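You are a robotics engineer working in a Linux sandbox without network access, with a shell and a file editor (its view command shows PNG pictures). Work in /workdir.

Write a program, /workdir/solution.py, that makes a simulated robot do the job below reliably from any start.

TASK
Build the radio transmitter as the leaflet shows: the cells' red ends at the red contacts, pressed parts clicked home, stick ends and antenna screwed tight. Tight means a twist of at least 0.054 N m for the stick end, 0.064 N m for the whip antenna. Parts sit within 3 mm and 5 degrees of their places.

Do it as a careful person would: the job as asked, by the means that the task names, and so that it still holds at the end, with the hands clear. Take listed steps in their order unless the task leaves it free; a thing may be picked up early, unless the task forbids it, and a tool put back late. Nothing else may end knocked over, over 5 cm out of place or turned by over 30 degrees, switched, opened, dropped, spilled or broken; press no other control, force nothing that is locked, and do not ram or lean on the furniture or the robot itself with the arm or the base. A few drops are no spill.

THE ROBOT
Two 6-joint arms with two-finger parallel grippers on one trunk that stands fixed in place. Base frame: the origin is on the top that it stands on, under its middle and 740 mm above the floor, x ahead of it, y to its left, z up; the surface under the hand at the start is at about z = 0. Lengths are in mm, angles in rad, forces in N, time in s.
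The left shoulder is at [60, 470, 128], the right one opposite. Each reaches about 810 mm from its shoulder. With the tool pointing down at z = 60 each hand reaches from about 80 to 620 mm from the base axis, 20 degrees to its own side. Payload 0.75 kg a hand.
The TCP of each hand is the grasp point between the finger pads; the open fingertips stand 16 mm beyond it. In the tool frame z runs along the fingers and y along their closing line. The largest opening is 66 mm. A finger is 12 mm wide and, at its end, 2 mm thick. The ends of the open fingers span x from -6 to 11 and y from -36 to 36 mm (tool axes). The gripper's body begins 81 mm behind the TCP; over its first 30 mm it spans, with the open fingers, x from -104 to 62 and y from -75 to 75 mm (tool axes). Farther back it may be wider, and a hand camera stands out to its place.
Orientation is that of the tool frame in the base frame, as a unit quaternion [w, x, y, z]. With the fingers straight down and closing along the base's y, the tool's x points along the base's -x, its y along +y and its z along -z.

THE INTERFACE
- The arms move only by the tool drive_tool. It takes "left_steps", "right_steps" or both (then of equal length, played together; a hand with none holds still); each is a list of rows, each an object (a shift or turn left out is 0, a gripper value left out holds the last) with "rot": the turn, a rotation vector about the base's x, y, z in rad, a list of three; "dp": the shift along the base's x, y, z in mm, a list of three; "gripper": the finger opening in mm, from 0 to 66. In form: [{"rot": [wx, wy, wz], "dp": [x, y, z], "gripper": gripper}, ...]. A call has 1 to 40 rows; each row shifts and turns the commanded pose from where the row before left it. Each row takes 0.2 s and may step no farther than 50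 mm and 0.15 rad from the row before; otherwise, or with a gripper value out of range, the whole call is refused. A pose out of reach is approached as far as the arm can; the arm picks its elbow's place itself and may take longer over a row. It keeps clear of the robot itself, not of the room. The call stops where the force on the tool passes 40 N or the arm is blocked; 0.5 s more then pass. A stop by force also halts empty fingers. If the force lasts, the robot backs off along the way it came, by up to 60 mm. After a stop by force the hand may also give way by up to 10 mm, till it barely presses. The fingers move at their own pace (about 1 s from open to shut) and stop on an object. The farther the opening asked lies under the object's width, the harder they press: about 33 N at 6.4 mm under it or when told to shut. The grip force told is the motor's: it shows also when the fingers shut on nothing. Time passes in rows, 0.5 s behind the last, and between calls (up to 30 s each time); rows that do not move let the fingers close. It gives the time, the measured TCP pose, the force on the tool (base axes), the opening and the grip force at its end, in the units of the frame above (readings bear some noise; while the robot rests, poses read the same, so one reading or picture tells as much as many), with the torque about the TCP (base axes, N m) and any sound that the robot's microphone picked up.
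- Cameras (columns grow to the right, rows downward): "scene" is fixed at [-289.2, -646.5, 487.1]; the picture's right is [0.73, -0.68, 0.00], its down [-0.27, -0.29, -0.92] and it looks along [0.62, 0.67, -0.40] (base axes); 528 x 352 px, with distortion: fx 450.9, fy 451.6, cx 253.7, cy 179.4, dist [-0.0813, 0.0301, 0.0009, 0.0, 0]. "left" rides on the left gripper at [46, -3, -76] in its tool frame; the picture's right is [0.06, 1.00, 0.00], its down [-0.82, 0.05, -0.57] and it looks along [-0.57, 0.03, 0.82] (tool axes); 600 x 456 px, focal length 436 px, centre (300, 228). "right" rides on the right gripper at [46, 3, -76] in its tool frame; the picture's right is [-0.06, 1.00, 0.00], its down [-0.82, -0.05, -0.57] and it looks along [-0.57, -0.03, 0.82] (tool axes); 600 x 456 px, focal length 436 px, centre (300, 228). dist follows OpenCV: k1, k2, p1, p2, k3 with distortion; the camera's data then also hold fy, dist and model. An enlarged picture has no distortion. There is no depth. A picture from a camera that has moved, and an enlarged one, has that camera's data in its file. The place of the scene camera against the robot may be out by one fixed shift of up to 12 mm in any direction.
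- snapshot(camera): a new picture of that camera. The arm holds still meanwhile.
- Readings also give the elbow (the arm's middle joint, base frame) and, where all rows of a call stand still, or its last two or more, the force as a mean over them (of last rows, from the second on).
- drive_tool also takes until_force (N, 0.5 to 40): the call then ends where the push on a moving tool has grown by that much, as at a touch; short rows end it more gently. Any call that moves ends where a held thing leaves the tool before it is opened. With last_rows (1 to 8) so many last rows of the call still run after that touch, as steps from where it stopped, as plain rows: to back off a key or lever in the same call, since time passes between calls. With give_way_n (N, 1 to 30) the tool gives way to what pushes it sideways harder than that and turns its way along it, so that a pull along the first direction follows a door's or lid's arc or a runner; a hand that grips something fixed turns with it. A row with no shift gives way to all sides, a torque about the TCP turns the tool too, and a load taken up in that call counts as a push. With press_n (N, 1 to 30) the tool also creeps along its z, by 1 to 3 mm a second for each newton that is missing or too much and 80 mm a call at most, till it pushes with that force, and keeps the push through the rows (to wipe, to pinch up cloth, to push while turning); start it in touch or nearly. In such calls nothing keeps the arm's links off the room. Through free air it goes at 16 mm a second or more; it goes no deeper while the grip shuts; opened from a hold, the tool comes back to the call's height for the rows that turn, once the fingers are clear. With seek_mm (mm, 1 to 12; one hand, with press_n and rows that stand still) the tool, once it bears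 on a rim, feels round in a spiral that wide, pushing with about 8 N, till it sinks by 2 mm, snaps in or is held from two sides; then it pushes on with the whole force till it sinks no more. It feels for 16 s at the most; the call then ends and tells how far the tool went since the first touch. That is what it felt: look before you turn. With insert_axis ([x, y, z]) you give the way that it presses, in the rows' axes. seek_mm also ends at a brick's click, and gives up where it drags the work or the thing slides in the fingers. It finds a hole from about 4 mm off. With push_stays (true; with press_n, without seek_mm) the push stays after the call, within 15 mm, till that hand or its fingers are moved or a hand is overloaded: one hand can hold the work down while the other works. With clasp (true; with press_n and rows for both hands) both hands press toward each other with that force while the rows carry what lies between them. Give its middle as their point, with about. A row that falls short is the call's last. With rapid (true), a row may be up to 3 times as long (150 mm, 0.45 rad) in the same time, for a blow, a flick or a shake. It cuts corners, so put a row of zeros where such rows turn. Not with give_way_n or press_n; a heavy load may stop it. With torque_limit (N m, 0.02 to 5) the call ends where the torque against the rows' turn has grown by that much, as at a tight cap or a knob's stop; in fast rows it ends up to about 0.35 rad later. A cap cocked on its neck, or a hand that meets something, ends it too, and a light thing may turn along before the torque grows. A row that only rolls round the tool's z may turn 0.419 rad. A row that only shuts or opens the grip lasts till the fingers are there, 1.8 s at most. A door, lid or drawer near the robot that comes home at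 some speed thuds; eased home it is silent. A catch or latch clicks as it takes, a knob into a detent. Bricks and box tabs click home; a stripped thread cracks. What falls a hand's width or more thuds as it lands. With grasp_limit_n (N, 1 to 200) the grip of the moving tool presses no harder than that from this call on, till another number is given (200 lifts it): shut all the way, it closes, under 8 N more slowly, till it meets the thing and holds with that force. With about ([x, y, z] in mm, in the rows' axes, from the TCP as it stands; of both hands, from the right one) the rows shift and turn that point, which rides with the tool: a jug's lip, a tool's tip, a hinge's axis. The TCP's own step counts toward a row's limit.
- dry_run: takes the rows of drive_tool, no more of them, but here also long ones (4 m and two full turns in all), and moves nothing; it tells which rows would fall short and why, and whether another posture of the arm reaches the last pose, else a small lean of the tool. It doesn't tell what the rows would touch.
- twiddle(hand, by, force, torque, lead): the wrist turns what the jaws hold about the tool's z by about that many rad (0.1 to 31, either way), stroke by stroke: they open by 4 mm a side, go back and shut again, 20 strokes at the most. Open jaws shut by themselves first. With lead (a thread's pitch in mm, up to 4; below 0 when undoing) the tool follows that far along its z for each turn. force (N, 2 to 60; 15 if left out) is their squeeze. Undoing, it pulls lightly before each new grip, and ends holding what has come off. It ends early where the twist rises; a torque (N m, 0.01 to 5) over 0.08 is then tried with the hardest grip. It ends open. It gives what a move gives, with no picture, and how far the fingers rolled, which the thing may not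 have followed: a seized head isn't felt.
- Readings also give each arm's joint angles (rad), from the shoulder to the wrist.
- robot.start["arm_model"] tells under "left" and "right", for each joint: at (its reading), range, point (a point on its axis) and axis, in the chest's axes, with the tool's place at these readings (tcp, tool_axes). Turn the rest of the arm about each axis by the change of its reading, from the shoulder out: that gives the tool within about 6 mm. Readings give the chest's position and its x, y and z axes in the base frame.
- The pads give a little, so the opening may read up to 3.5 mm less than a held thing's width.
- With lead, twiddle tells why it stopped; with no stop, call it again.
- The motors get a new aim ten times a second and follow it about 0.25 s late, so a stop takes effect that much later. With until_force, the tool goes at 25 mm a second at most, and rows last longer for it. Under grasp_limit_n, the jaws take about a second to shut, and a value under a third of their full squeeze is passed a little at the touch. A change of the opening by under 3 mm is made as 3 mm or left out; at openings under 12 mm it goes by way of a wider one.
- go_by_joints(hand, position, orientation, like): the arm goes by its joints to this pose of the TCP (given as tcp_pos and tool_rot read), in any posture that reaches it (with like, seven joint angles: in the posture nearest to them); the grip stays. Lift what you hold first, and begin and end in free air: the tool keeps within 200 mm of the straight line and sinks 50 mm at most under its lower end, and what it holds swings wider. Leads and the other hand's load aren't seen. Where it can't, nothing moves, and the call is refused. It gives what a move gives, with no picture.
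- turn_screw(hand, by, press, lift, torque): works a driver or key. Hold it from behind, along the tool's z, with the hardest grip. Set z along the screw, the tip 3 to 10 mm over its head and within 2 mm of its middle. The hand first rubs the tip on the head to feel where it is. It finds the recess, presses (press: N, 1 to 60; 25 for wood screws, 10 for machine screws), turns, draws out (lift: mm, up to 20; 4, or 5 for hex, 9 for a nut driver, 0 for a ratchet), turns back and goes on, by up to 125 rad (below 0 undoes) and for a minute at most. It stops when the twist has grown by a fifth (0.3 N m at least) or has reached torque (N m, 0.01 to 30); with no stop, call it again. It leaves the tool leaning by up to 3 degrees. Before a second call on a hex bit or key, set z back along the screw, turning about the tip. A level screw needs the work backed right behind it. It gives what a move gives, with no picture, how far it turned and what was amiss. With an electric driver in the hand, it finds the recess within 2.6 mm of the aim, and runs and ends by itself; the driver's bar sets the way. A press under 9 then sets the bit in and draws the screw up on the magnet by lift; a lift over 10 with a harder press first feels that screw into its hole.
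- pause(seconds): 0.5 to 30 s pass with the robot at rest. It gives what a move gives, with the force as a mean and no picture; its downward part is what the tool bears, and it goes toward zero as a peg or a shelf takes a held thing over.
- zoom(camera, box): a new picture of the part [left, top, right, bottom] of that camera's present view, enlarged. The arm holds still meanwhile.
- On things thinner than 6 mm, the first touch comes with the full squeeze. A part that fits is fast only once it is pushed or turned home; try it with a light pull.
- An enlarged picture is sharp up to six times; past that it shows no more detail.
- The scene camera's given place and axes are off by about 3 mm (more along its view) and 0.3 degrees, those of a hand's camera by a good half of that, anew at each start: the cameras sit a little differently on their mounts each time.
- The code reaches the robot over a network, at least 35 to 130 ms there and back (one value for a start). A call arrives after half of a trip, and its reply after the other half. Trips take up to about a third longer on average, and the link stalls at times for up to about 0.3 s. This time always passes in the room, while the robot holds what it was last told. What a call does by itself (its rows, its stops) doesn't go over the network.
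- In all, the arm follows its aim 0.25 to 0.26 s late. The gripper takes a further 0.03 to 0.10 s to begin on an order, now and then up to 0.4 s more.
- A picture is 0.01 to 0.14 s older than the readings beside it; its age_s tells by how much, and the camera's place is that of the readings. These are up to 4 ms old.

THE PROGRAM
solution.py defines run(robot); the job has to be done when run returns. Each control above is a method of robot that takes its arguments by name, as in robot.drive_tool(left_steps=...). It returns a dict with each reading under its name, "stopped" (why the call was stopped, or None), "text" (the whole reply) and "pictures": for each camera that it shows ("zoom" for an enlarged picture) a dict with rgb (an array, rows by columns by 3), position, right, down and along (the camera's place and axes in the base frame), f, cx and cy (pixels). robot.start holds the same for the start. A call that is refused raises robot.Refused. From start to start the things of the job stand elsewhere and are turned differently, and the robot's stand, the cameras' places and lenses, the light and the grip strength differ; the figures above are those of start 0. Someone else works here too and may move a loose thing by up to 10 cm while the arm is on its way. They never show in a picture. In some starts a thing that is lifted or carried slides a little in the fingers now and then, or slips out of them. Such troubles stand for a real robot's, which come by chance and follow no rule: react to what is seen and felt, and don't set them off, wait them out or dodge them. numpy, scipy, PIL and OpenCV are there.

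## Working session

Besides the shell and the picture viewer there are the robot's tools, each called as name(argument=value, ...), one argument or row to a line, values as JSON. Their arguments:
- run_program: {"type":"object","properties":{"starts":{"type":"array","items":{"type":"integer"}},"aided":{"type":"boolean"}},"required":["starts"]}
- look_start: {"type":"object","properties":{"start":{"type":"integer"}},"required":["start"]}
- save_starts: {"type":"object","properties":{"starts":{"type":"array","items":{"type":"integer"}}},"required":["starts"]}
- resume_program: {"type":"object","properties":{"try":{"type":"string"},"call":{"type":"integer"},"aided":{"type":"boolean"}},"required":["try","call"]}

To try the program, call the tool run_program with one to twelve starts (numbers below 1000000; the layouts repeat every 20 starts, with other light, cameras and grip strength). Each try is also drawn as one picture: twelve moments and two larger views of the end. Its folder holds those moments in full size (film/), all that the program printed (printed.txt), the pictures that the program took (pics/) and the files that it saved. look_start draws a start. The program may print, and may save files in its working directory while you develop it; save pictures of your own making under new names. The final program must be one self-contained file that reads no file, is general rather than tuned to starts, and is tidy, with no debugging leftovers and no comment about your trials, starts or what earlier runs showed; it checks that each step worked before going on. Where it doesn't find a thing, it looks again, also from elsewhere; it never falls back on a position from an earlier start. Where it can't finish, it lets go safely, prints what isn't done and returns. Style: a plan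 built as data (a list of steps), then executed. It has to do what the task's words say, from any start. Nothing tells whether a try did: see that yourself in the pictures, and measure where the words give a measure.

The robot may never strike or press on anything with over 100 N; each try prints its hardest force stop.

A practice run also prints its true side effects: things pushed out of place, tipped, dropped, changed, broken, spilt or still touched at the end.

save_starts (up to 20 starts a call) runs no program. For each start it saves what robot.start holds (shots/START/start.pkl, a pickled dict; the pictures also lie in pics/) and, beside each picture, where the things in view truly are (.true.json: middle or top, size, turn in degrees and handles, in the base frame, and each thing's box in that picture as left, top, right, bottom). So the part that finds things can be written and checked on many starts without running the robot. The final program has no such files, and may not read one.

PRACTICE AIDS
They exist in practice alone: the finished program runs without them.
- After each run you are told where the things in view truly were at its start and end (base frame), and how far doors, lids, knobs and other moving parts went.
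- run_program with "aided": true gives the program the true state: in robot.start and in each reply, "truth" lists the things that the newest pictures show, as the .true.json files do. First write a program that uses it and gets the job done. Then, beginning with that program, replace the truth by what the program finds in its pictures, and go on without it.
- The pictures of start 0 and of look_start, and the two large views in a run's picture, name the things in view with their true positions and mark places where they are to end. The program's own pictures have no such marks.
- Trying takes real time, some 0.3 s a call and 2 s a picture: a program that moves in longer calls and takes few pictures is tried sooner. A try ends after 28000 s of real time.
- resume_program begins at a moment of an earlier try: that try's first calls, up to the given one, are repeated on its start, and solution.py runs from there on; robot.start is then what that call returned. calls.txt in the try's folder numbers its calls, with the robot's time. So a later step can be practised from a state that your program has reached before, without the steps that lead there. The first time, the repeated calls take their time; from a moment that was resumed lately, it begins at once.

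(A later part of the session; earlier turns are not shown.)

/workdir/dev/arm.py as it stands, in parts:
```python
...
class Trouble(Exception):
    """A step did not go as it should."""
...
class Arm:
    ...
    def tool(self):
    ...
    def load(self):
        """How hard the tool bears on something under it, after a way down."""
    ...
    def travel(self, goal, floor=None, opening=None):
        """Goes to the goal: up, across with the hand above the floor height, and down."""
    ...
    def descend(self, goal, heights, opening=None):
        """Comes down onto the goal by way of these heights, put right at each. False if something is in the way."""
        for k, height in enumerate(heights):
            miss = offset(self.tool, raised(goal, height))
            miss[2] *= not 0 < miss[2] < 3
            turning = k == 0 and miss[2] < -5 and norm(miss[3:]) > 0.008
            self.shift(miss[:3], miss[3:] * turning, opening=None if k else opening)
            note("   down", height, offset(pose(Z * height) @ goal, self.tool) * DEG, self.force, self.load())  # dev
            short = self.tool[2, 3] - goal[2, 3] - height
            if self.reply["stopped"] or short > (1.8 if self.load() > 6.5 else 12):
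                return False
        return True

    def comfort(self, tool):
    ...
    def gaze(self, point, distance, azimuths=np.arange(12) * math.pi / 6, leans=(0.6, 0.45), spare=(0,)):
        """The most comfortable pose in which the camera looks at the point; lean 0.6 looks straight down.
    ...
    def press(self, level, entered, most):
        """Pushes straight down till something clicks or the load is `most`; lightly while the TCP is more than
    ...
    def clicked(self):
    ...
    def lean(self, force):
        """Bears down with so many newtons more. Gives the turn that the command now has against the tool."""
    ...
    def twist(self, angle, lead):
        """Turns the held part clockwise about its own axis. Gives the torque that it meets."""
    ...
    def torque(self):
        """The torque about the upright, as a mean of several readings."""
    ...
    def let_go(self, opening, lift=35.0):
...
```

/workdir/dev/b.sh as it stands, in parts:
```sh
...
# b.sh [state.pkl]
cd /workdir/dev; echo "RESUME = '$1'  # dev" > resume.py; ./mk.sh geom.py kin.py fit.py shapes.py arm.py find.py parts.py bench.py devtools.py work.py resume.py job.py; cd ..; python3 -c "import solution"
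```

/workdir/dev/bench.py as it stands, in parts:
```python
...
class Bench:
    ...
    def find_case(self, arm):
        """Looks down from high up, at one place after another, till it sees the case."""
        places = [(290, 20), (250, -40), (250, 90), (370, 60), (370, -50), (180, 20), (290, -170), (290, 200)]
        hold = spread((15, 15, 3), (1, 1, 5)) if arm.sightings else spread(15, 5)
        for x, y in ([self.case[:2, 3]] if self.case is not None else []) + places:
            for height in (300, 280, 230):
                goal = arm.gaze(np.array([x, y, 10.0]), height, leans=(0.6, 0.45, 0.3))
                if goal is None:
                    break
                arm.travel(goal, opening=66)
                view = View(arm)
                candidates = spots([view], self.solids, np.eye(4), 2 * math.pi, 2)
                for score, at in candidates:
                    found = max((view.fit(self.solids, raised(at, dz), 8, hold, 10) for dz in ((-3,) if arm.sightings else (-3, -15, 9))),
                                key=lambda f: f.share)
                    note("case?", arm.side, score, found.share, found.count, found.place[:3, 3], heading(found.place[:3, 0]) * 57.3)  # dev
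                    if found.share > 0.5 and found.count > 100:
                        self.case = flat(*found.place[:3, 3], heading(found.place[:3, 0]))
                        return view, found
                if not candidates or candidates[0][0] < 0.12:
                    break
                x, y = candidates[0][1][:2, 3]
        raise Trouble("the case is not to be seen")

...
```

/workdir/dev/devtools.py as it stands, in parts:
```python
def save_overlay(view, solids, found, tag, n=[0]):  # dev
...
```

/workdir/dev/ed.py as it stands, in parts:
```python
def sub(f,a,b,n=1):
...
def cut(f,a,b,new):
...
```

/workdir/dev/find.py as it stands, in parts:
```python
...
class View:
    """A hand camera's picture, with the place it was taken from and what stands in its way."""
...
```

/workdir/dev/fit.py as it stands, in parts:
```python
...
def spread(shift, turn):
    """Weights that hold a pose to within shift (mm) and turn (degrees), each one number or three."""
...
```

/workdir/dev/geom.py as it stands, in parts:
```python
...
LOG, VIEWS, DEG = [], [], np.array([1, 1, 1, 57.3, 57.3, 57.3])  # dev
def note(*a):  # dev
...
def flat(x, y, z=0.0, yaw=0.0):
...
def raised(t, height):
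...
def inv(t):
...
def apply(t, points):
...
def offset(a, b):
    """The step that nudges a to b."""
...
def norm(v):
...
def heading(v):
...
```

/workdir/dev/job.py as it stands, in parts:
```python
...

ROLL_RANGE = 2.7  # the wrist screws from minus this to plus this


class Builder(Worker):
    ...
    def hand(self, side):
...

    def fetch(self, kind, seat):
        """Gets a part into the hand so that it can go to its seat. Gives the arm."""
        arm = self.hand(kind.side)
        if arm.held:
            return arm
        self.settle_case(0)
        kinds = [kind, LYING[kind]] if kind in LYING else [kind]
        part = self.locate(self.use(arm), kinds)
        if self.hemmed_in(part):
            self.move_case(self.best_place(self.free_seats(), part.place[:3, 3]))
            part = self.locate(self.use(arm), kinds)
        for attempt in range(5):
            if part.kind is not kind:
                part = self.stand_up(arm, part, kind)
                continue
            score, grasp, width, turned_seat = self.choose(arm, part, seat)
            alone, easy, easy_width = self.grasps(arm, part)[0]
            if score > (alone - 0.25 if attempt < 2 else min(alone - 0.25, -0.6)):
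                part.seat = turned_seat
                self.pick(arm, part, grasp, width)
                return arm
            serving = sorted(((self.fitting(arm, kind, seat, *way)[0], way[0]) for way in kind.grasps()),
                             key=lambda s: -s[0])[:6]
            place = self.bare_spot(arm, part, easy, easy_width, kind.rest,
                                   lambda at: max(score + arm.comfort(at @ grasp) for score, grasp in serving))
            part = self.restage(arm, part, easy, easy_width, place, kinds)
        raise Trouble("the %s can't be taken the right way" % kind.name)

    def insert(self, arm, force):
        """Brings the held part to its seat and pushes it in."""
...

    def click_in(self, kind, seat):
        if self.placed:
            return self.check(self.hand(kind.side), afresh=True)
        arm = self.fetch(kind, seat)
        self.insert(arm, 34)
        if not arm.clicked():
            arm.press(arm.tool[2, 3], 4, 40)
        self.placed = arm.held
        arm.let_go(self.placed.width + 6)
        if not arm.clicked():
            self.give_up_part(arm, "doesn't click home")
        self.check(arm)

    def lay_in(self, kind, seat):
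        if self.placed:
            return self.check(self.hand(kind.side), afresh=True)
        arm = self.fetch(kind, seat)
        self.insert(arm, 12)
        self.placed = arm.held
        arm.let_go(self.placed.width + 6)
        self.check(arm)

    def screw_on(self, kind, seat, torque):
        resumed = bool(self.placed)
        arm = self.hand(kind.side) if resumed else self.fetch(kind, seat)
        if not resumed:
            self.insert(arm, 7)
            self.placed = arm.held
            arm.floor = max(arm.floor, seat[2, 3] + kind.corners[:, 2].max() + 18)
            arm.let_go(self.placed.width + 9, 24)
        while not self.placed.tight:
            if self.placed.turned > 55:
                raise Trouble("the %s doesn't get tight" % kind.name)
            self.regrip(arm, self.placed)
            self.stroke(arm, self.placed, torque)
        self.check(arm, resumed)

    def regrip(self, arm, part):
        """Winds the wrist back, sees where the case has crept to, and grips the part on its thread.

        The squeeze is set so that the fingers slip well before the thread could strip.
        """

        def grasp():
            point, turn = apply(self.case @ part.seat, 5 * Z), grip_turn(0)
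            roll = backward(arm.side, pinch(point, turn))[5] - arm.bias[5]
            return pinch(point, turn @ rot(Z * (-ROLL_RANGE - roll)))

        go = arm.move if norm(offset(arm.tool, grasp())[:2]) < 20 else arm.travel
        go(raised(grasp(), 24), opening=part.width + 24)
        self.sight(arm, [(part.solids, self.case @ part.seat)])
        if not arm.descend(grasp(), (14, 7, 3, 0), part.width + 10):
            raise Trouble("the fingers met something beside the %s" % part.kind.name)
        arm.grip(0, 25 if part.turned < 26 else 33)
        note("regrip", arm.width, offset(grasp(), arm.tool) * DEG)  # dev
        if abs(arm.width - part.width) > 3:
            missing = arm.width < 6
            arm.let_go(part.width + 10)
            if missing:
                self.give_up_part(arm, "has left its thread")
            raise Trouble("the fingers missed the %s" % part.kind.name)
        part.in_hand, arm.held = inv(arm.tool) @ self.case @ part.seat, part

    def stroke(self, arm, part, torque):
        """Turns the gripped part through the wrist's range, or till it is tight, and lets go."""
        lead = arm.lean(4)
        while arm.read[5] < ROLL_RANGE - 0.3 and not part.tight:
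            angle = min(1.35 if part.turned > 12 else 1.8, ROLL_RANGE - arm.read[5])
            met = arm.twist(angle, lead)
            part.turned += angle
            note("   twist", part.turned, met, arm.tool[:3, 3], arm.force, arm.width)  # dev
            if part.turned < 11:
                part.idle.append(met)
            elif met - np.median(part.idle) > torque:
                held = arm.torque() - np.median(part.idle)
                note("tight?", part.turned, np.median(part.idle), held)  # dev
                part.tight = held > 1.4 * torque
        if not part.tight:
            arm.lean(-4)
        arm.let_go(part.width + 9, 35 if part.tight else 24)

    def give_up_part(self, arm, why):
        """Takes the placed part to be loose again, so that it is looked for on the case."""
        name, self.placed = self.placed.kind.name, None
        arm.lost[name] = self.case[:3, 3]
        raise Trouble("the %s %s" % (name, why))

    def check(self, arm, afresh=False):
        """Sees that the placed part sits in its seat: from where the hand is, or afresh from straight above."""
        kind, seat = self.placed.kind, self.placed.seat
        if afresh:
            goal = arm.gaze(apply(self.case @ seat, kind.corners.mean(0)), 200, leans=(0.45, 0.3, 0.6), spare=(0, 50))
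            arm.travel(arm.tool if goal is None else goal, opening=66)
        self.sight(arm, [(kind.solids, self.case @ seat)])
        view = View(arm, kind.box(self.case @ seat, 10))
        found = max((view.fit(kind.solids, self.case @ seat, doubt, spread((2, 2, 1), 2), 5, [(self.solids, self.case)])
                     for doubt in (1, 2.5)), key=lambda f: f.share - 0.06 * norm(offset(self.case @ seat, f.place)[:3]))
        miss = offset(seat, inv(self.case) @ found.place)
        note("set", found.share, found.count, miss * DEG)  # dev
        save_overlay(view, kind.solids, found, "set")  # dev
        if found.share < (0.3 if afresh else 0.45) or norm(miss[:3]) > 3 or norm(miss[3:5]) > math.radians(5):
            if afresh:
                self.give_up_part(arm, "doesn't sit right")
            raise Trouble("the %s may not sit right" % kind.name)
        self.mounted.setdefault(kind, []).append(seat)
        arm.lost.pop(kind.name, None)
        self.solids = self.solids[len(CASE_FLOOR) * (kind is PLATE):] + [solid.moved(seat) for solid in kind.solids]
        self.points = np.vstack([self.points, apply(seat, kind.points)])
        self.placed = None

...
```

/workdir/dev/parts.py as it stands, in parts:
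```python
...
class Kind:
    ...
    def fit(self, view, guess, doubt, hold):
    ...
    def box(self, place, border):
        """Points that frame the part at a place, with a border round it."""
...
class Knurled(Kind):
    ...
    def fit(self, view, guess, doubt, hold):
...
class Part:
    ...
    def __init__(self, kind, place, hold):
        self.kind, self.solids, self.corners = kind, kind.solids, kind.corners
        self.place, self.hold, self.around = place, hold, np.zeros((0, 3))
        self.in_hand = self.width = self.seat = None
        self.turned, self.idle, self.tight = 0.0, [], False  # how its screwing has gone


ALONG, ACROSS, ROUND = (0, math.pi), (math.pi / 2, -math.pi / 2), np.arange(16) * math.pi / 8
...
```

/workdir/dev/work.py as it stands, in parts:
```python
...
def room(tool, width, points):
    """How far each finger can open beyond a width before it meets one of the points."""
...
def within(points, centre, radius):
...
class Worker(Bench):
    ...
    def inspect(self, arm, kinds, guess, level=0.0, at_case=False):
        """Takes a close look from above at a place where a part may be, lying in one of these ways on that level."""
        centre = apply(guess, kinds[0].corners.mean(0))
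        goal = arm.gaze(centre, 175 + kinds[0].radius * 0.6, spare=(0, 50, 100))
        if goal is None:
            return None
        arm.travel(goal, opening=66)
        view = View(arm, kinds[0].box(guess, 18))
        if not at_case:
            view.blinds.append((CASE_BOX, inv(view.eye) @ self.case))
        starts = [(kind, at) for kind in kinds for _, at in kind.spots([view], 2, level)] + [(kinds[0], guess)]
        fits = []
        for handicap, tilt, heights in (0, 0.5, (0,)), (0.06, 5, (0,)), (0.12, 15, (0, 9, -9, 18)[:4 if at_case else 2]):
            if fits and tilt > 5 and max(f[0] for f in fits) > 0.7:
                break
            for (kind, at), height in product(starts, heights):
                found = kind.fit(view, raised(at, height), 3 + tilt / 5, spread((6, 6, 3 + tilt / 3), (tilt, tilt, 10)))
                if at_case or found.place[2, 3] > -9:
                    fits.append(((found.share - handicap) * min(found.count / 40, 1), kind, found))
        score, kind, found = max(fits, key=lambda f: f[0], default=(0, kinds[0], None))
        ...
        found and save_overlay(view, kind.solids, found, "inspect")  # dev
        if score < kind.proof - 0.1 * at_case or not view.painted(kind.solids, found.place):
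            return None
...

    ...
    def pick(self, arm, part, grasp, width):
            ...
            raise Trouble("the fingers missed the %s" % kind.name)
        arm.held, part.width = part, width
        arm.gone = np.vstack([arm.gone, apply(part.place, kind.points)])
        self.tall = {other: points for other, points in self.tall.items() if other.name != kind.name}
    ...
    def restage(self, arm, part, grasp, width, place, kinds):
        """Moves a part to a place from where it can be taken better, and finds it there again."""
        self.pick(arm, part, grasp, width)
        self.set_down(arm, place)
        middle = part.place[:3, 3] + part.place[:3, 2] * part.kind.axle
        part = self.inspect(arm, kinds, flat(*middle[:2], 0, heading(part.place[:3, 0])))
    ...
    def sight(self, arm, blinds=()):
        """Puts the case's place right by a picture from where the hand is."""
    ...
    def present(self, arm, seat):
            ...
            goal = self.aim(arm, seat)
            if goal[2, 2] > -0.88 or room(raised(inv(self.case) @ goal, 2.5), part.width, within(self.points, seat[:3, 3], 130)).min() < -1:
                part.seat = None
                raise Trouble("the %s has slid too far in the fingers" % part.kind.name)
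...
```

View /workdir/pics/a.png

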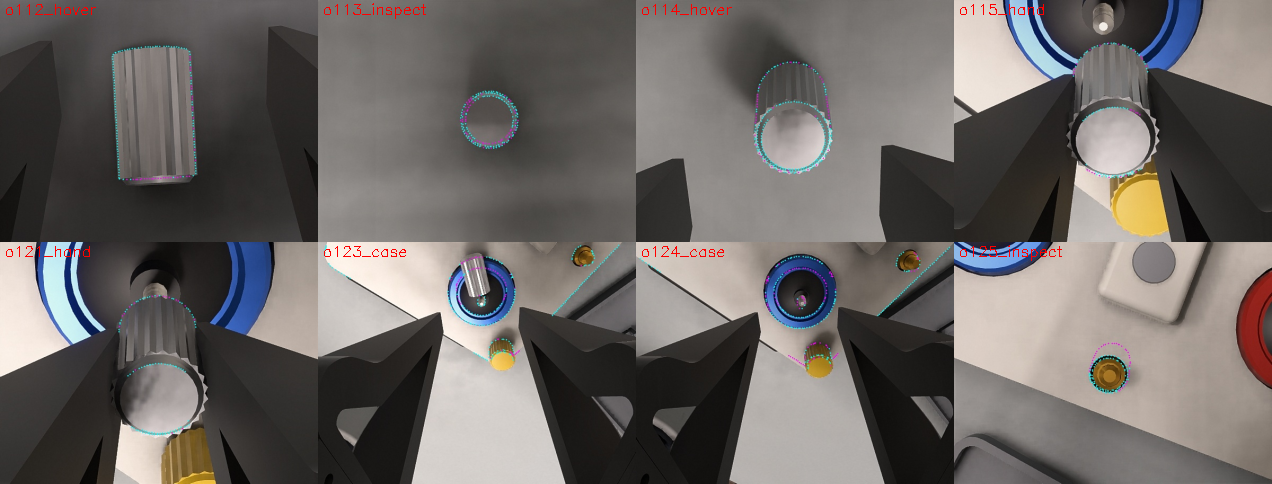

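```bash
cd /workdir; python3 - <<'P'
import glob,numpy as np
pre=[];post=[]
for d in sorted(glob.glob('/workdir/runs/03[2357]*')):
    z0=None
    for l in open(d+'/log.txt'):
        w=l.replace('[',' ').replace(']',' ').split()
        if w and w[0]=='regrip': z0=None
        elif w and w[0]=='twist':
            t,z=float(w[1]),float(w[5]); z0=max(z0 or z,z)
            (pre if t<17.7 else post).append((round(z0-z,1),round(t,1)))
print(sorted(pre)[-12:]); print(sorted(x for x,t in post if 18.5<t<19.5)); print(sorted(x for x,t in post if 20<t<20.5))
P
cd dev; python3 - <<'E'
from ed import *
sub('arm.py','''            if self.reply["stopped"] or short > (1.8 if self.load() > 6.5 else 12):
                return False
        return True
''','''            if self.reply["stopped"] or (short > 1.8 and self.load() > 6.5):
                return False
        return short < 9
''')
sub('work.py','if at_case or found.place[2, 3] > -9','if found.place[2, 3] > level - 9')
sub('work.py','''            if goal[2, 2] > -0.88 or room(raised(inv(self.case) @ goal, 2.5), part.width, within(self.points, seat[:3, 3], 130)).min() < -1:
''','''            gap = room(raised(inv(self.case) @ goal, 2.5), part.width, within(self.points, seat[:3, 3], 130)).min()
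            if goal[2, 2] > -0.88 or gap < -1 or apply(part.in_hand, part.pinched)[2] > 22:
''')
sub('work.py','''        arm.held, part.width = part, width
''','''        arm.held, part.width, part.pinched = part, width, apply(grasp, (3, 0, 16))
''')
sub('parts.py','''        self.in_hand = self.width = self.seat = None
        self.turned, self.idle, self.tight = 0.0, [], False  # how its screwing has gone
''','''        self.in_hand = self.width = self.seat = None
        self.pinched = None  # the point of it that the fingertips shut on
        self.turned, self.idle, self.tight = 0.0, [], False  # how its screwing has gone
''')
sub('bench.py','''                        self.case = flat(*found.place[:3, 3], heading(found.place[:3, 0]))
''','''                        if self.case is not None and norm(offset(self.case, found.place)[:2]) > 35:
                            self.left.stale = self.right.stale = True
                        self.case = flat(*found.place[:3, 3], heading(found.place[:3, 0]))
''')
sub('job.py','''ROLL_RANGE = 2.7  # the wrist screws from minus this to plus this
''','''ROLL_RANGE = 2.7  # the wrist screws from minus this to plus this
FREE_RUN = 15.0  # the threads run freely for at least so many rad
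''')
cut('job.py','    def click_in(','    def regrip(','''    def click_in(self, kind, seat):
        arm = self.hand(kind.side)
        if not self.placed:
            self.fetch(arm, kind, seat)
            self.insert(arm, 34)
            if not arm.clicked():
                arm.press(arm.tool[2, 3], 4, 40)
            self.release(arm, 6, 35)
            if not arm.clicked():
                self.give_up_part(arm, "doesn't click home")
        self.finish(arm)

    def lay_in(self, kind, seat):
        arm = self.hand(kind.side)
        if not self.placed:
            self.fetch(arm, kind, seat)
            self.insert(arm, 12)
            self.release(arm, 6, 35)
        self.finish(arm)

    def screw_on(self, kind, seat, torque):
        arm = self.hand(kind.side)
        if not self.placed:
            self.fetch(arm, kind, seat)
            self.insert(arm, 7)
            arm.floor = max(arm.floor, seat[2, 3] + kind.corners[:, 2].max() + 18)
            self.release(arm, 9, 24)
        part = self.placed
        if not part.tight and not self.sits(arm, raised(part.seat, 1.5), 5, 9):
            self.give_up_part(arm, "doesn't stand on its thread")
        while not part.tight:
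            if part.turned > 55:
                raise Trouble("the %s doesn't get tight" % kind.name)
            self.regrip(arm, part)
            self.stroke(arm, part, torque)
        self.finish(arm)

    def release(self, arm, wider, lift):
        self.placed = arm.held
        arm.let_go(self.placed.width + wider, lift)

''')
cut('job.py','    def stroke(','    def give_up_part(','''    def stroke(self, arm, part, torque):
        """Turns the gripped part through the wrist's range, or till it is tight, and lets go.

        It is tight when the torque stays well over the one wanted, or when the fingers, which hold much more than
        that, slip round it and so work their way down.
        """
        lead, top = arm.lean(4), 0.0
        while arm.read[5] < ROLL_RANGE - 0.3 and not part.tight:
            angle = min(1.8 if part.turned < FREE_RUN else 0.9, ROLL_RANGE - arm.read[5])
            met = arm.twist(angle, lead)
            part.turned, top = part.turned + angle, max(top, arm.tool[2, 3])
            note("   twist", part.turned, met, arm.tool[:3, 3], arm.force, arm.width)  # dev
            if part.turned < FREE_RUN:
                part.idle.append(met)
            elif top - arm.tool[2, 3] > 2.6:
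                part.tight = True
                note("tight?", part.turned, 0, 0.99)  # dev
            elif met - np.mean(part.idle) > torque:
                held = arm.torque() - np.mean(part.idle)
                note("tight?", part.turned, np.mean(part.idle), held)  # dev
                if held > 1.4 * torque:
                    part.tight = True
                    arm.twist(0.25, lead)
        if not part.tight:
            arm.lean(-4)
        arm.let_go(part.width + 9, 35 if part.tight else 24)

''')
cut('job.py','    def check(','        self.mounted.setdefault','''    def sits(self, arm, seat, shift, tilt):
        """Whether the placed part is within so many mm and degrees of a seat, seen from here or else from above."""
        kind = self.placed.kind
        for afresh in False, True:
            if afresh:
                goal = arm.gaze(apply(self.case @ seat, kind.corners.mean(0)), 200, leans=(0.45, 0.3, 0.6), spare=(0, 50))
                arm.travel(arm.tool if goal is None else goal, opening=66)
            self.sight(arm, [(kind.solids, self.case @ seat)])
            place = self.case @ seat
            view = View(arm, kind.box(place, 10))
            found = max((view.fit(kind.solids, place, doubt, spread((2, 2, 1), 2), 5, [(self.solids, self.case)])
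                         for doubt in (1, 2.5)), key=lambda f: f.share - 0.06 * norm(offset(place, f.place)[:3]))
            miss = offset(seat, inv(self.case) @ found.place)
            note("set", found.share, found.count, miss * DEG)  # dev
            save_overlay(view, kind.solids, found, "set")  # dev
            if found.share > (0.3 if afresh else 0.45) and norm(miss[:3]) < shift and norm(miss[3:5]) < math.radians(tilt):
                return True
        return False

    def finish(self, arm):
        """Checks the placed part and counts it as a piece of the case from now on."""
        kind, seat = self.placed.kind, self.placed.seat
        if not self.sits(arm, seat, 3, 5):
            self.give_up_part(arm, "doesn't sit right")
''')
sub('job.py','''    def fetch(self, kind, seat):
        """Gets a part into the hand so that it can go to its seat. Gives the arm."""
        arm = self.hand(kind.side)
        if arm.held:
            return arm
''','''    def fetch(self, arm, kind, seat):
        """Gets a part into the hand so that it can go to its seat."""
        if arm.held:
            return
''')
sub('job.py','''                self.pick(arm, part, grasp, width)
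                return arm
''','''                return self.pick(arm, part, grasp, width)
''')
E
./b.sh; ./S.sh 037_start50 037_start51 037_start52 037_start53 | sed 's/ MB / M/' | grep -o -E "^##.*|!![^!]*!!|h0\.[0-9]+\[[^]]*\]|s0[^ ]* [^ ]*|set0.[0-5][^ ]*|\{ends[^}]*\}|<[^>]*>" | cut -c1-100 | paste -sd' ' | sed 's/##/\n/g'
```

```text
[(2.0, 16.2), (2.1, 5.4), (2.1, 5.4), (2.2, 10.8), (2.3, 5.4), (2.3, 5.4), (2.7, 5.4), (2.8, 5.4), (2.8, 10.8), (2.9, 16.3), (3.1, 5.4), (3.3, 5.4)]
[0.0, 0.0, 0.0, 0.0, 0.1, 0.1, 0.1, 0.2, 0.3, 0.3, 0.3, 0.4, 0.4, 0.4, 0.4, 0.5, 0.5, 0.5, 0.6, 0.7, 0.7, 0.7, 0.7, 0.7, 0.8, 0.9, 1.0, 1.0, 1.2, 1.5, 1.8]
[2.2, 2.5, 2.5, 2.6, 2.6, 2.8, 2.8, 3.0, 3.1, 3.2, 3.2, 3.3, 3.9, 4.0, 4.4, 4.6, 5.1]

 /workdir/runs/037_start50 s0 M121: set0.54(1.5,0°) !!first stick end the fingers met something beside the stick end!! 
 /workdir/runs/037_start51 s0 M120: {ends [0.24] [345.53 -216.83 3.94] 101.33} {ends [0.009] [328.04 -288.64 4.33] 88.97} !!first stick end the fingers met something beside the stick end!! !!whip antenna the fingers met something beside the whip antenna!! 
 /workdir/runs/037_start52 s0 M120: h0.74[-1.47, 0.06, -0.19, -0.29, -3.79, 0.28] s0.52[0.05, -0.02] 
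 /workdir/runs/037_start53 s0 M120: {ends [0.029, 0.222] [275.73 -211.85 6.04] 45.09} {ends [0.023] [276.12 -305.23 5.89] 68.42} {ends [0.004] [357.69 -114.03 0.29] 26.43} {ends [0.021] [274.55 -306.79 5.4] 68.13} s0.73[-0.02, -3.39]
```

```bash
cd /workdir; wc -l dev/*.py solution.py; cat dev/b.sh; cat dev/job.py
```

```text
   287 dev/arm.py
    54 dev/ba0.py
    39 dev/base.py
   124 dev/bench.py
    55 dev/dbg.py
    36 dev/devtools.py
    17 dev/dry2.py
    33 dev/e1.py
    15 dev/e10.py
    15 dev/e11.py
    80 dev/e2.py
    15 dev/e3.py
    17 dev/e4.py
    33 dev/e5.py
    15 dev/e6.py
    28 dev/e7.py
    15 dev/e8.py
    35 dev/e9.py
     4 dev/ed.py
   180 dev/find.py
   178 dev/fit.py
   174 dev/geom.py
   301 dev/job.py
    21 dev/k1.py
    35 dev/k2.py
    29 dev/k3.py
    34 dev/k4.py
    11 dev/k5.py
    22 dev/k6.py
     8 dev/k7.py
    52 dev/kin.py
    19 dev/kin0.py
    37 dev/m_case.py
    11 dev/m_case2.py
    19 dev/m_finger.py
    14 dev/m_finger2.py
    56 dev/m_parts.py
   125 dev/parts.py
     7 dev/plot.py
     1 dev/resume.py
    68 dev/shapes.py
     7 dev/sheet.py
     6 dev/t2.py
    24 dev/t3.py
     5 dev/t4.py
    11 dev/t5.py
    19 dev/t_case.py
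    10 dev/t_cr.py
    26 dev/t_mod.py
    13 dev/t_parts.py
    19 dev/t_stick.py
    17 dev/t_stick2.py
    18 dev/t_stick3.py
    16 dev/t_stick4.py
    18 dev/t_stick5.py
    12 dev/ut.py
   423 dev/work.py
  1938 solution.py
  4901 total
#!/bin/bash
# b.sh [state.pkl]
cd /workdir/dev; echo "RESUME = '$1'  # dev" > resume.py; ./mk.sh geom.py kin.py fit.py shapes.py arm.py find.py parts.py bench.py devtools.py work.py resume.py job.py; cd ..; python3 -c "import solution"
from work import *

# ---------------------------------------------------------------- building

ROLL_RANGE = 2.7  # the wrist screws from minus this to plus this
FREE_RUN = 15.0  # the threads run freely for at least so many rad


class Builder(Worker):
    """The plan's actions. Each checks its work and raises Trouble if that is amiss."""

    def __init__(self, robot):
        super().__init__(robot)
        self.placed = None  # the part that is in its seat but not yet finished and checked

    def hand(self, side):
        return self.use(self.arms[side == "right"])

    def learn(self, side):
        arm, before = self.hand(side), self.case
        self.study_case(arm, [(1.5, 0.5), (-1.5, 0.5), (0, 0.1), (2.4, 0.1), (-2.4, 0.1)])
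        if self.other(arm).sightings:
            self.align(arm, before)
        self.survey(arm)

    def free_seats(self):
        """The seats that are still to be filled, in their order, each with its arm."""
        seats = [(self.arms[step.details["kind"].side == "right"], step.details["seat"]) for step in PLAN if "seat" in step.details]
        return seats[sum(map(len, self.mounted.values())):]

    def settle_case(self, margin):
        """Has the case where the arms reach all of its free seats with that margin, or as nearly as there is room."""
        seats = self.free_seats()
        for attempt in range(3):
            now = *self.case[:2, 3], heading(self.case[:3, 0])
            note("case ease", self.ease(now, seats), self.case[:3, 3], heading(self.case[:3, 0]) * 57.3) if margin or self.ease(now, seats) < 8 else 0  # dev
            if self.ease(now, seats) > margin:
                return
            goal = self.best_place(seats)
            if self.reach(goal, seats) < self.reach(now, seats) + 5:
                return
            self.move_case(goal)

    def fetch(self, arm, kind, seat):
        """Gets a part into the hand so that it can go to its seat."""
        if arm.held:
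            return
        self.settle_case(0)
        kinds = [kind, LYING[kind]] if kind in LYING else [kind]
        part = self.locate(self.use(arm), kinds)
        if self.hemmed_in(part):
            self.move_case(self.best_place(self.free_seats(), part.place[:3, 3]))
            part = self.locate(self.use(arm), kinds)
        for attempt in range(5):
            if part.kind is not kind:
                part = self.stand_up(arm, part, kind)
                continue
            score, grasp, width, turned_seat = self.choose(arm, part, seat)
            alone, easy, easy_width = self.grasps(arm, part)[0]
            if score > (alone - 0.25 if attempt < 2 else min(alone - 0.25, -0.6)):
                part.seat = turned_seat
                return self.pick(arm, part, grasp, width)
            serving = sorted(((self.fitting(arm, kind, seat, *way)[0], way[0]) for way in kind.grasps()),
                             key=lambda s: -s[0])[:6]
            place = self.bare_spot(arm, part, easy, easy_width, kind.rest,
                                   lambda at: max(score + arm.comfort(at @ grasp) for score, grasp in serving))
            part = self.restage(arm, part, easy, easy_width, place, kinds)
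        raise Trouble("the %s can't be taken the right way" % kind.name)

    def insert(self, arm, force):
        """Brings the held part to its seat and pushes it in."""
        part = arm.held
        entered = max(3.5, part.kind.entry * 0.55)
        for attempt in range(2):
            arm.heard = []
            height = arm.press(self.present(arm, part.seat)[2, 3], entered, force)
            note("pressed", height, arm.heard)  # dev
            if height < entered or arm.clicked():
                return
            arm.shift((part.kind.entry + 20) * Z, pace=5)
        raise Trouble("the %s doesn't enter its seat" % part.kind.name)

    def click_in(self, kind, seat):
        arm = self.hand(kind.side)
        if not self.placed:
            self.fetch(arm, kind, seat)
            self.insert(arm, 34)
            if not arm.clicked():
                arm.press(arm.tool[2, 3], 4, 40)
            self.release(arm, 6, 35)
            if not arm.clicked():
                self.give_up_part(arm, "doesn't click home")
        self.finish(arm)

    def lay_in(self, kind, seat):
        arm = self.hand(kind.side)
        if not self.placed:
            self.fetch(arm, kind, seat)
            self.insert(arm, 12)
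            self.release(arm, 6, 35)
        self.finish(arm)

    def screw_on(self, kind, seat, torque):
        arm = self.hand(kind.side)
        if not self.placed:
            self.fetch(arm, kind, seat)
            self.insert(arm, 7)
            arm.floor = max(arm.floor, seat[2, 3] + kind.corners[:, 2].max() + 18)
            self.release(arm, 9, 24)
        part = self.placed
        if not part.tight and not self.sits(arm, raised(part.seat, 1.5), 5, 9):
            self.give_up_part(arm, "doesn't stand on its thread")
        while not part.tight:
            if part.turned > 55:
                raise Trouble("the %s doesn't get tight" % kind.name)
            self.regrip(arm, part)
            self.stroke(arm, part, torque)
        self.finish(arm)

    def release(self, arm, wider, lift):
        self.placed = arm.held
        arm.let_go(self.placed.width + wider, lift)

    def regrip(self, arm, part):
        """Winds the wrist back, sees where the case has crept to, and grips the part on its thread.

        The squeeze is set so that the fingers slip well before the thread could strip.
        """

        def grasp():
            point, turn = apply(self.case @ part.seat, 5 * Z), grip_turn(0)
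            roll = backward(arm.side, pinch(point, turn))[5] - arm.bias[5]
            return pinch(point, turn @ rot(Z * (-ROLL_RANGE - roll)))

        go = arm.move if norm(offset(arm.tool, grasp())[:2]) < 20 else arm.travel
        go(raised(grasp(), 24), opening=part.width + 24)
        self.sight(arm, [(part.solids, self.case @ part.seat)])
        if not arm.descend(grasp(), (14, 7, 3, 0), part.width + 10):
            raise Trouble("the fingers met something beside the %s" % part.kind.name)
        arm.grip(0, 25 if part.turned < 26 else 33)
        note("regrip", arm.width, offset(grasp(), arm.tool) * DEG)  # dev
        if abs(arm.width - part.width) > 3:
            missing = arm.width < 6
            arm.let_go(part.width + 10)
            if missing:
                self.give_up_part(arm, "has left its thread")
            raise Trouble("the fingers missed the %s" % part.kind.name)
        part.in_hand, arm.held = inv(arm.tool) @ self.case @ part.seat, part

    def stroke(self, arm, part, torque):
        """Turns the gripped part through the wrist's range, or till it is tight, and lets go.

        It is tight when the torque stays well over the one wanted, or when the fingers, which hold much more than
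        that, slip round it and so work their way down.
        """
        lead, top = arm.lean(4), 0.0
        while arm.read[5] < ROLL_RANGE - 0.3 and not part.tight:
            angle = min(1.8 if part.turned < FREE_RUN else 0.9, ROLL_RANGE - arm.read[5])
            met = arm.twist(angle, lead)
            part.turned, top = part.turned + angle, max(top, arm.tool[2, 3])
            note("   twist", part.turned, met, arm.tool[:3, 3], arm.force, arm.width)  # dev
            if part.turned < FREE_RUN:
                part.idle.append(met)
            elif top - arm.tool[2, 3] > 2.6:
                part.tight = True
                note("tight?", part.turned, 0, 0.99)  # dev
            elif met - np.mean(part.idle) > torque:
                held = arm.torque() - np.mean(part.idle)
                note("tight?", part.turned, np.mean(part.idle), held)  # dev
                if held > 1.4 * torque:
                    part.tight = True
                    arm.twist(0.25, lead)
        if not part.tight:
            arm.lean(-4)
        arm.let_go(part.width + 9, 35 if part.tight else 24)

    def give_up_part(self, arm, why):
        """Takes the placed part to be loose again, so that it is looked for on the case."""
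        name, self.placed = self.placed.kind.name, None
        arm.lost[name] = self.case[:3, 3]
        raise Trouble("the %s %s" % (name, why))

    def sits(self, arm, seat, shift, tilt):
        """Whether the placed part is within so many mm and degrees of a seat, seen from here or else from above."""
        kind = self.placed.kind
        for afresh in False, True:
            if afresh:
                goal = arm.gaze(apply(self.case @ seat, kind.corners.mean(0)), 200, leans=(0.45, 0.3, 0.6), spare=(0, 50))
                arm.travel(arm.tool if goal is None else goal, opening=66)
            self.sight(arm, [(kind.solids, self.case @ seat)])
            place = self.case @ seat
            view = View(arm, kind.box(place, 10))
            found = max((view.fit(kind.solids, place, doubt, spread((2, 2, 1), 2), 5, [(self.solids, self.case)])
                         for doubt in (1, 2.5)), key=lambda f: f.share - 0.06 * norm(offset(place, f.place)[:3]))
            miss = offset(seat, inv(self.case) @ found.place)
            note("set", found.share, found.count, miss * DEG)  # dev
            save_overlay(view, kind.solids, found, "set")  # dev
            if found.share > (0.3 if afresh else 0.45) and norm(miss[:3]) < shift and norm(miss[3:5]) < math.radians(tilt):
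                return True
        return False

    def finish(self, arm):
        """Checks the placed part and counts it as a piece of the case from now on."""
        kind, seat = self.placed.kind, self.placed.seat
        if not self.sits(arm, seat, 3, 5):
            self.give_up_part(arm, "doesn't sit right")
        self.mounted.setdefault(kind, []).append(seat)
        arm.lost.pop(kind.name, None)
        self.solids = self.solids[len(CASE_FLOOR) * (kind is PLATE):] + [solid.moved(seat) for solid in kind.solids]
        self.points = np.vstack([self.points, apply(seat, kind.points)])
        self.placed = None

    def rise(self, arm):
        """Gets the hand up out of the work; a part that is in its seat stays there."""
        if arm.held and arm.held is self.placed:
            arm.let_go(arm.held.width + 9)
        arm.move(raised(arm.tool, max(0.0, arm.floor + arm.lowest(arm.tool) - arm.tool[2, 3])), pace=15)

    def regroup(self, thorough):
        """After a trouble: gets the hand clear and takes stock. A held part is kept unless it is to be thorough."""
        arm = self.busy
        arm.stale = True
        self.rise(arm)
        if arm.held and arm.held.seat is None:
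            self.put_aside(arm)
        if arm.held:
            self.use(self.other(arm))
        else:
            self.find_case(arm)
        for arm in self.arms:
            if arm.held and thorough:
                self.put_aside(self.use(arm))
        if self.left.views and self.right.views:
            self.settle_case(0)

    def withdraw(self):
        self.rise(self.busy)
        for arm in sorted(self.arms, key=lambda a: a is not self.busy):
            if arm.held:
                self.put_aside(arm)
            self.park(arm)


# ---------------------------------------------------------------- the plan


class Step:
    def __init__(self, name, action, **details):
        self.name, self.action, self.details = name, action, details


PLAN = [
    Step("look round with the left hand", Builder.learn, side="left"),
    Step("look round with the right hand", Builder.learn, side="right"),
    Step("set the case within reach", Builder.settle_case, margin=10),
    Step("first cell", Builder.click_in, kind=CELL, seat=flat(-42, -38, 10.3)),
    Step("second cell", Builder.click_in, kind=CELL, seat=flat(42, -38, 10.3)),
    Step("radio module", Builder.click_in, kind=MODULE, seat=flat(0, 16, 6.5)),
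    Step("red gimbal", Builder.lay_in, kind=RED, seat=flat(-50, 20, 6.5)),
    Step("blue gimbal", Builder.lay_in, kind=BLUE, seat=flat(50, 20, 6.5)),
    Step("face plate", Builder.click_in, kind=PLATE, seat=flat(0, 0, 30)),
    Step("screen", Builder.click_in, kind=SCREEN, seat=flat(0, -36, 33.1)),
    Step("first trim knob", Builder.click_in, kind=KNOB, seat=flat(-74, 54, 35)),
    Step("second trim knob", Builder.click_in, kind=KNOB, seat=flat(74, 54, 35)),
    Step("first stick end", Builder.screw_on, kind=STICK, seat=flat(-50, 20, 42.1), torque=0.054),
    Step("second stick end", Builder.screw_on, kind=STICK, seat=flat(50, 20, 42.1), torque=0.054),
    Step("whip antenna", Builder.screw_on, kind=ANTENNA, seat=flat(0, 54, 35.1), torque=0.064),
]
TRIES = 6


def carry_out(builder, step):
    """Does one step of the plan, again after a trouble. False if it can't be done."""
    for attempt in range(TRIES):
        try:
            if attempt:
                builder.regroup(thorough=attempt > 1)
            step.action(builder, **step.details)
            return True
        except (Trouble, builder.left.robot.Refused) as trouble:
            print("%s: %s" % (step.name, trouble))
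            note("TROUBLE", step.name, trouble)  # dev
    return False


def run(robot):
    robot = Counted(robot); LOG.append(open("log.txt", "w")); t0, c0 = time.time(), time.process_time()  # dev
    builder = Builder(robot)
    todo = list(PLAN)
    if RESUME: builder, more = load_state(robot, RESUME); todo = PLAN[more["n"]:]  # dev
    while todo:
        note("=====", todo[0].name, "real", round(time.time() - t0), "cpu", round(time.process_time() - c0), "sim", robot.t, "MB", resource.getrusage(0).ru_maxrss // 1000); dump_state(builder, len(PLAN) - len(todo), n=len(PLAN) - len(todo))  # dev
        if not carry_out(builder, todo[0]):
            break
        todo.pop(0)
    try:
        builder.withdraw()
    except (Trouble, robot.Refused) as trouble:
        print("clearing the hands: %s" % trouble)
    print("not done: " + ", ".join(step.name for step in todo) if todo else "the transmitter is built")
    note("===== end real", round(time.time() - t0), "cpu", round(time.process_time() - c0), "sim", robot.t)  # dev
```

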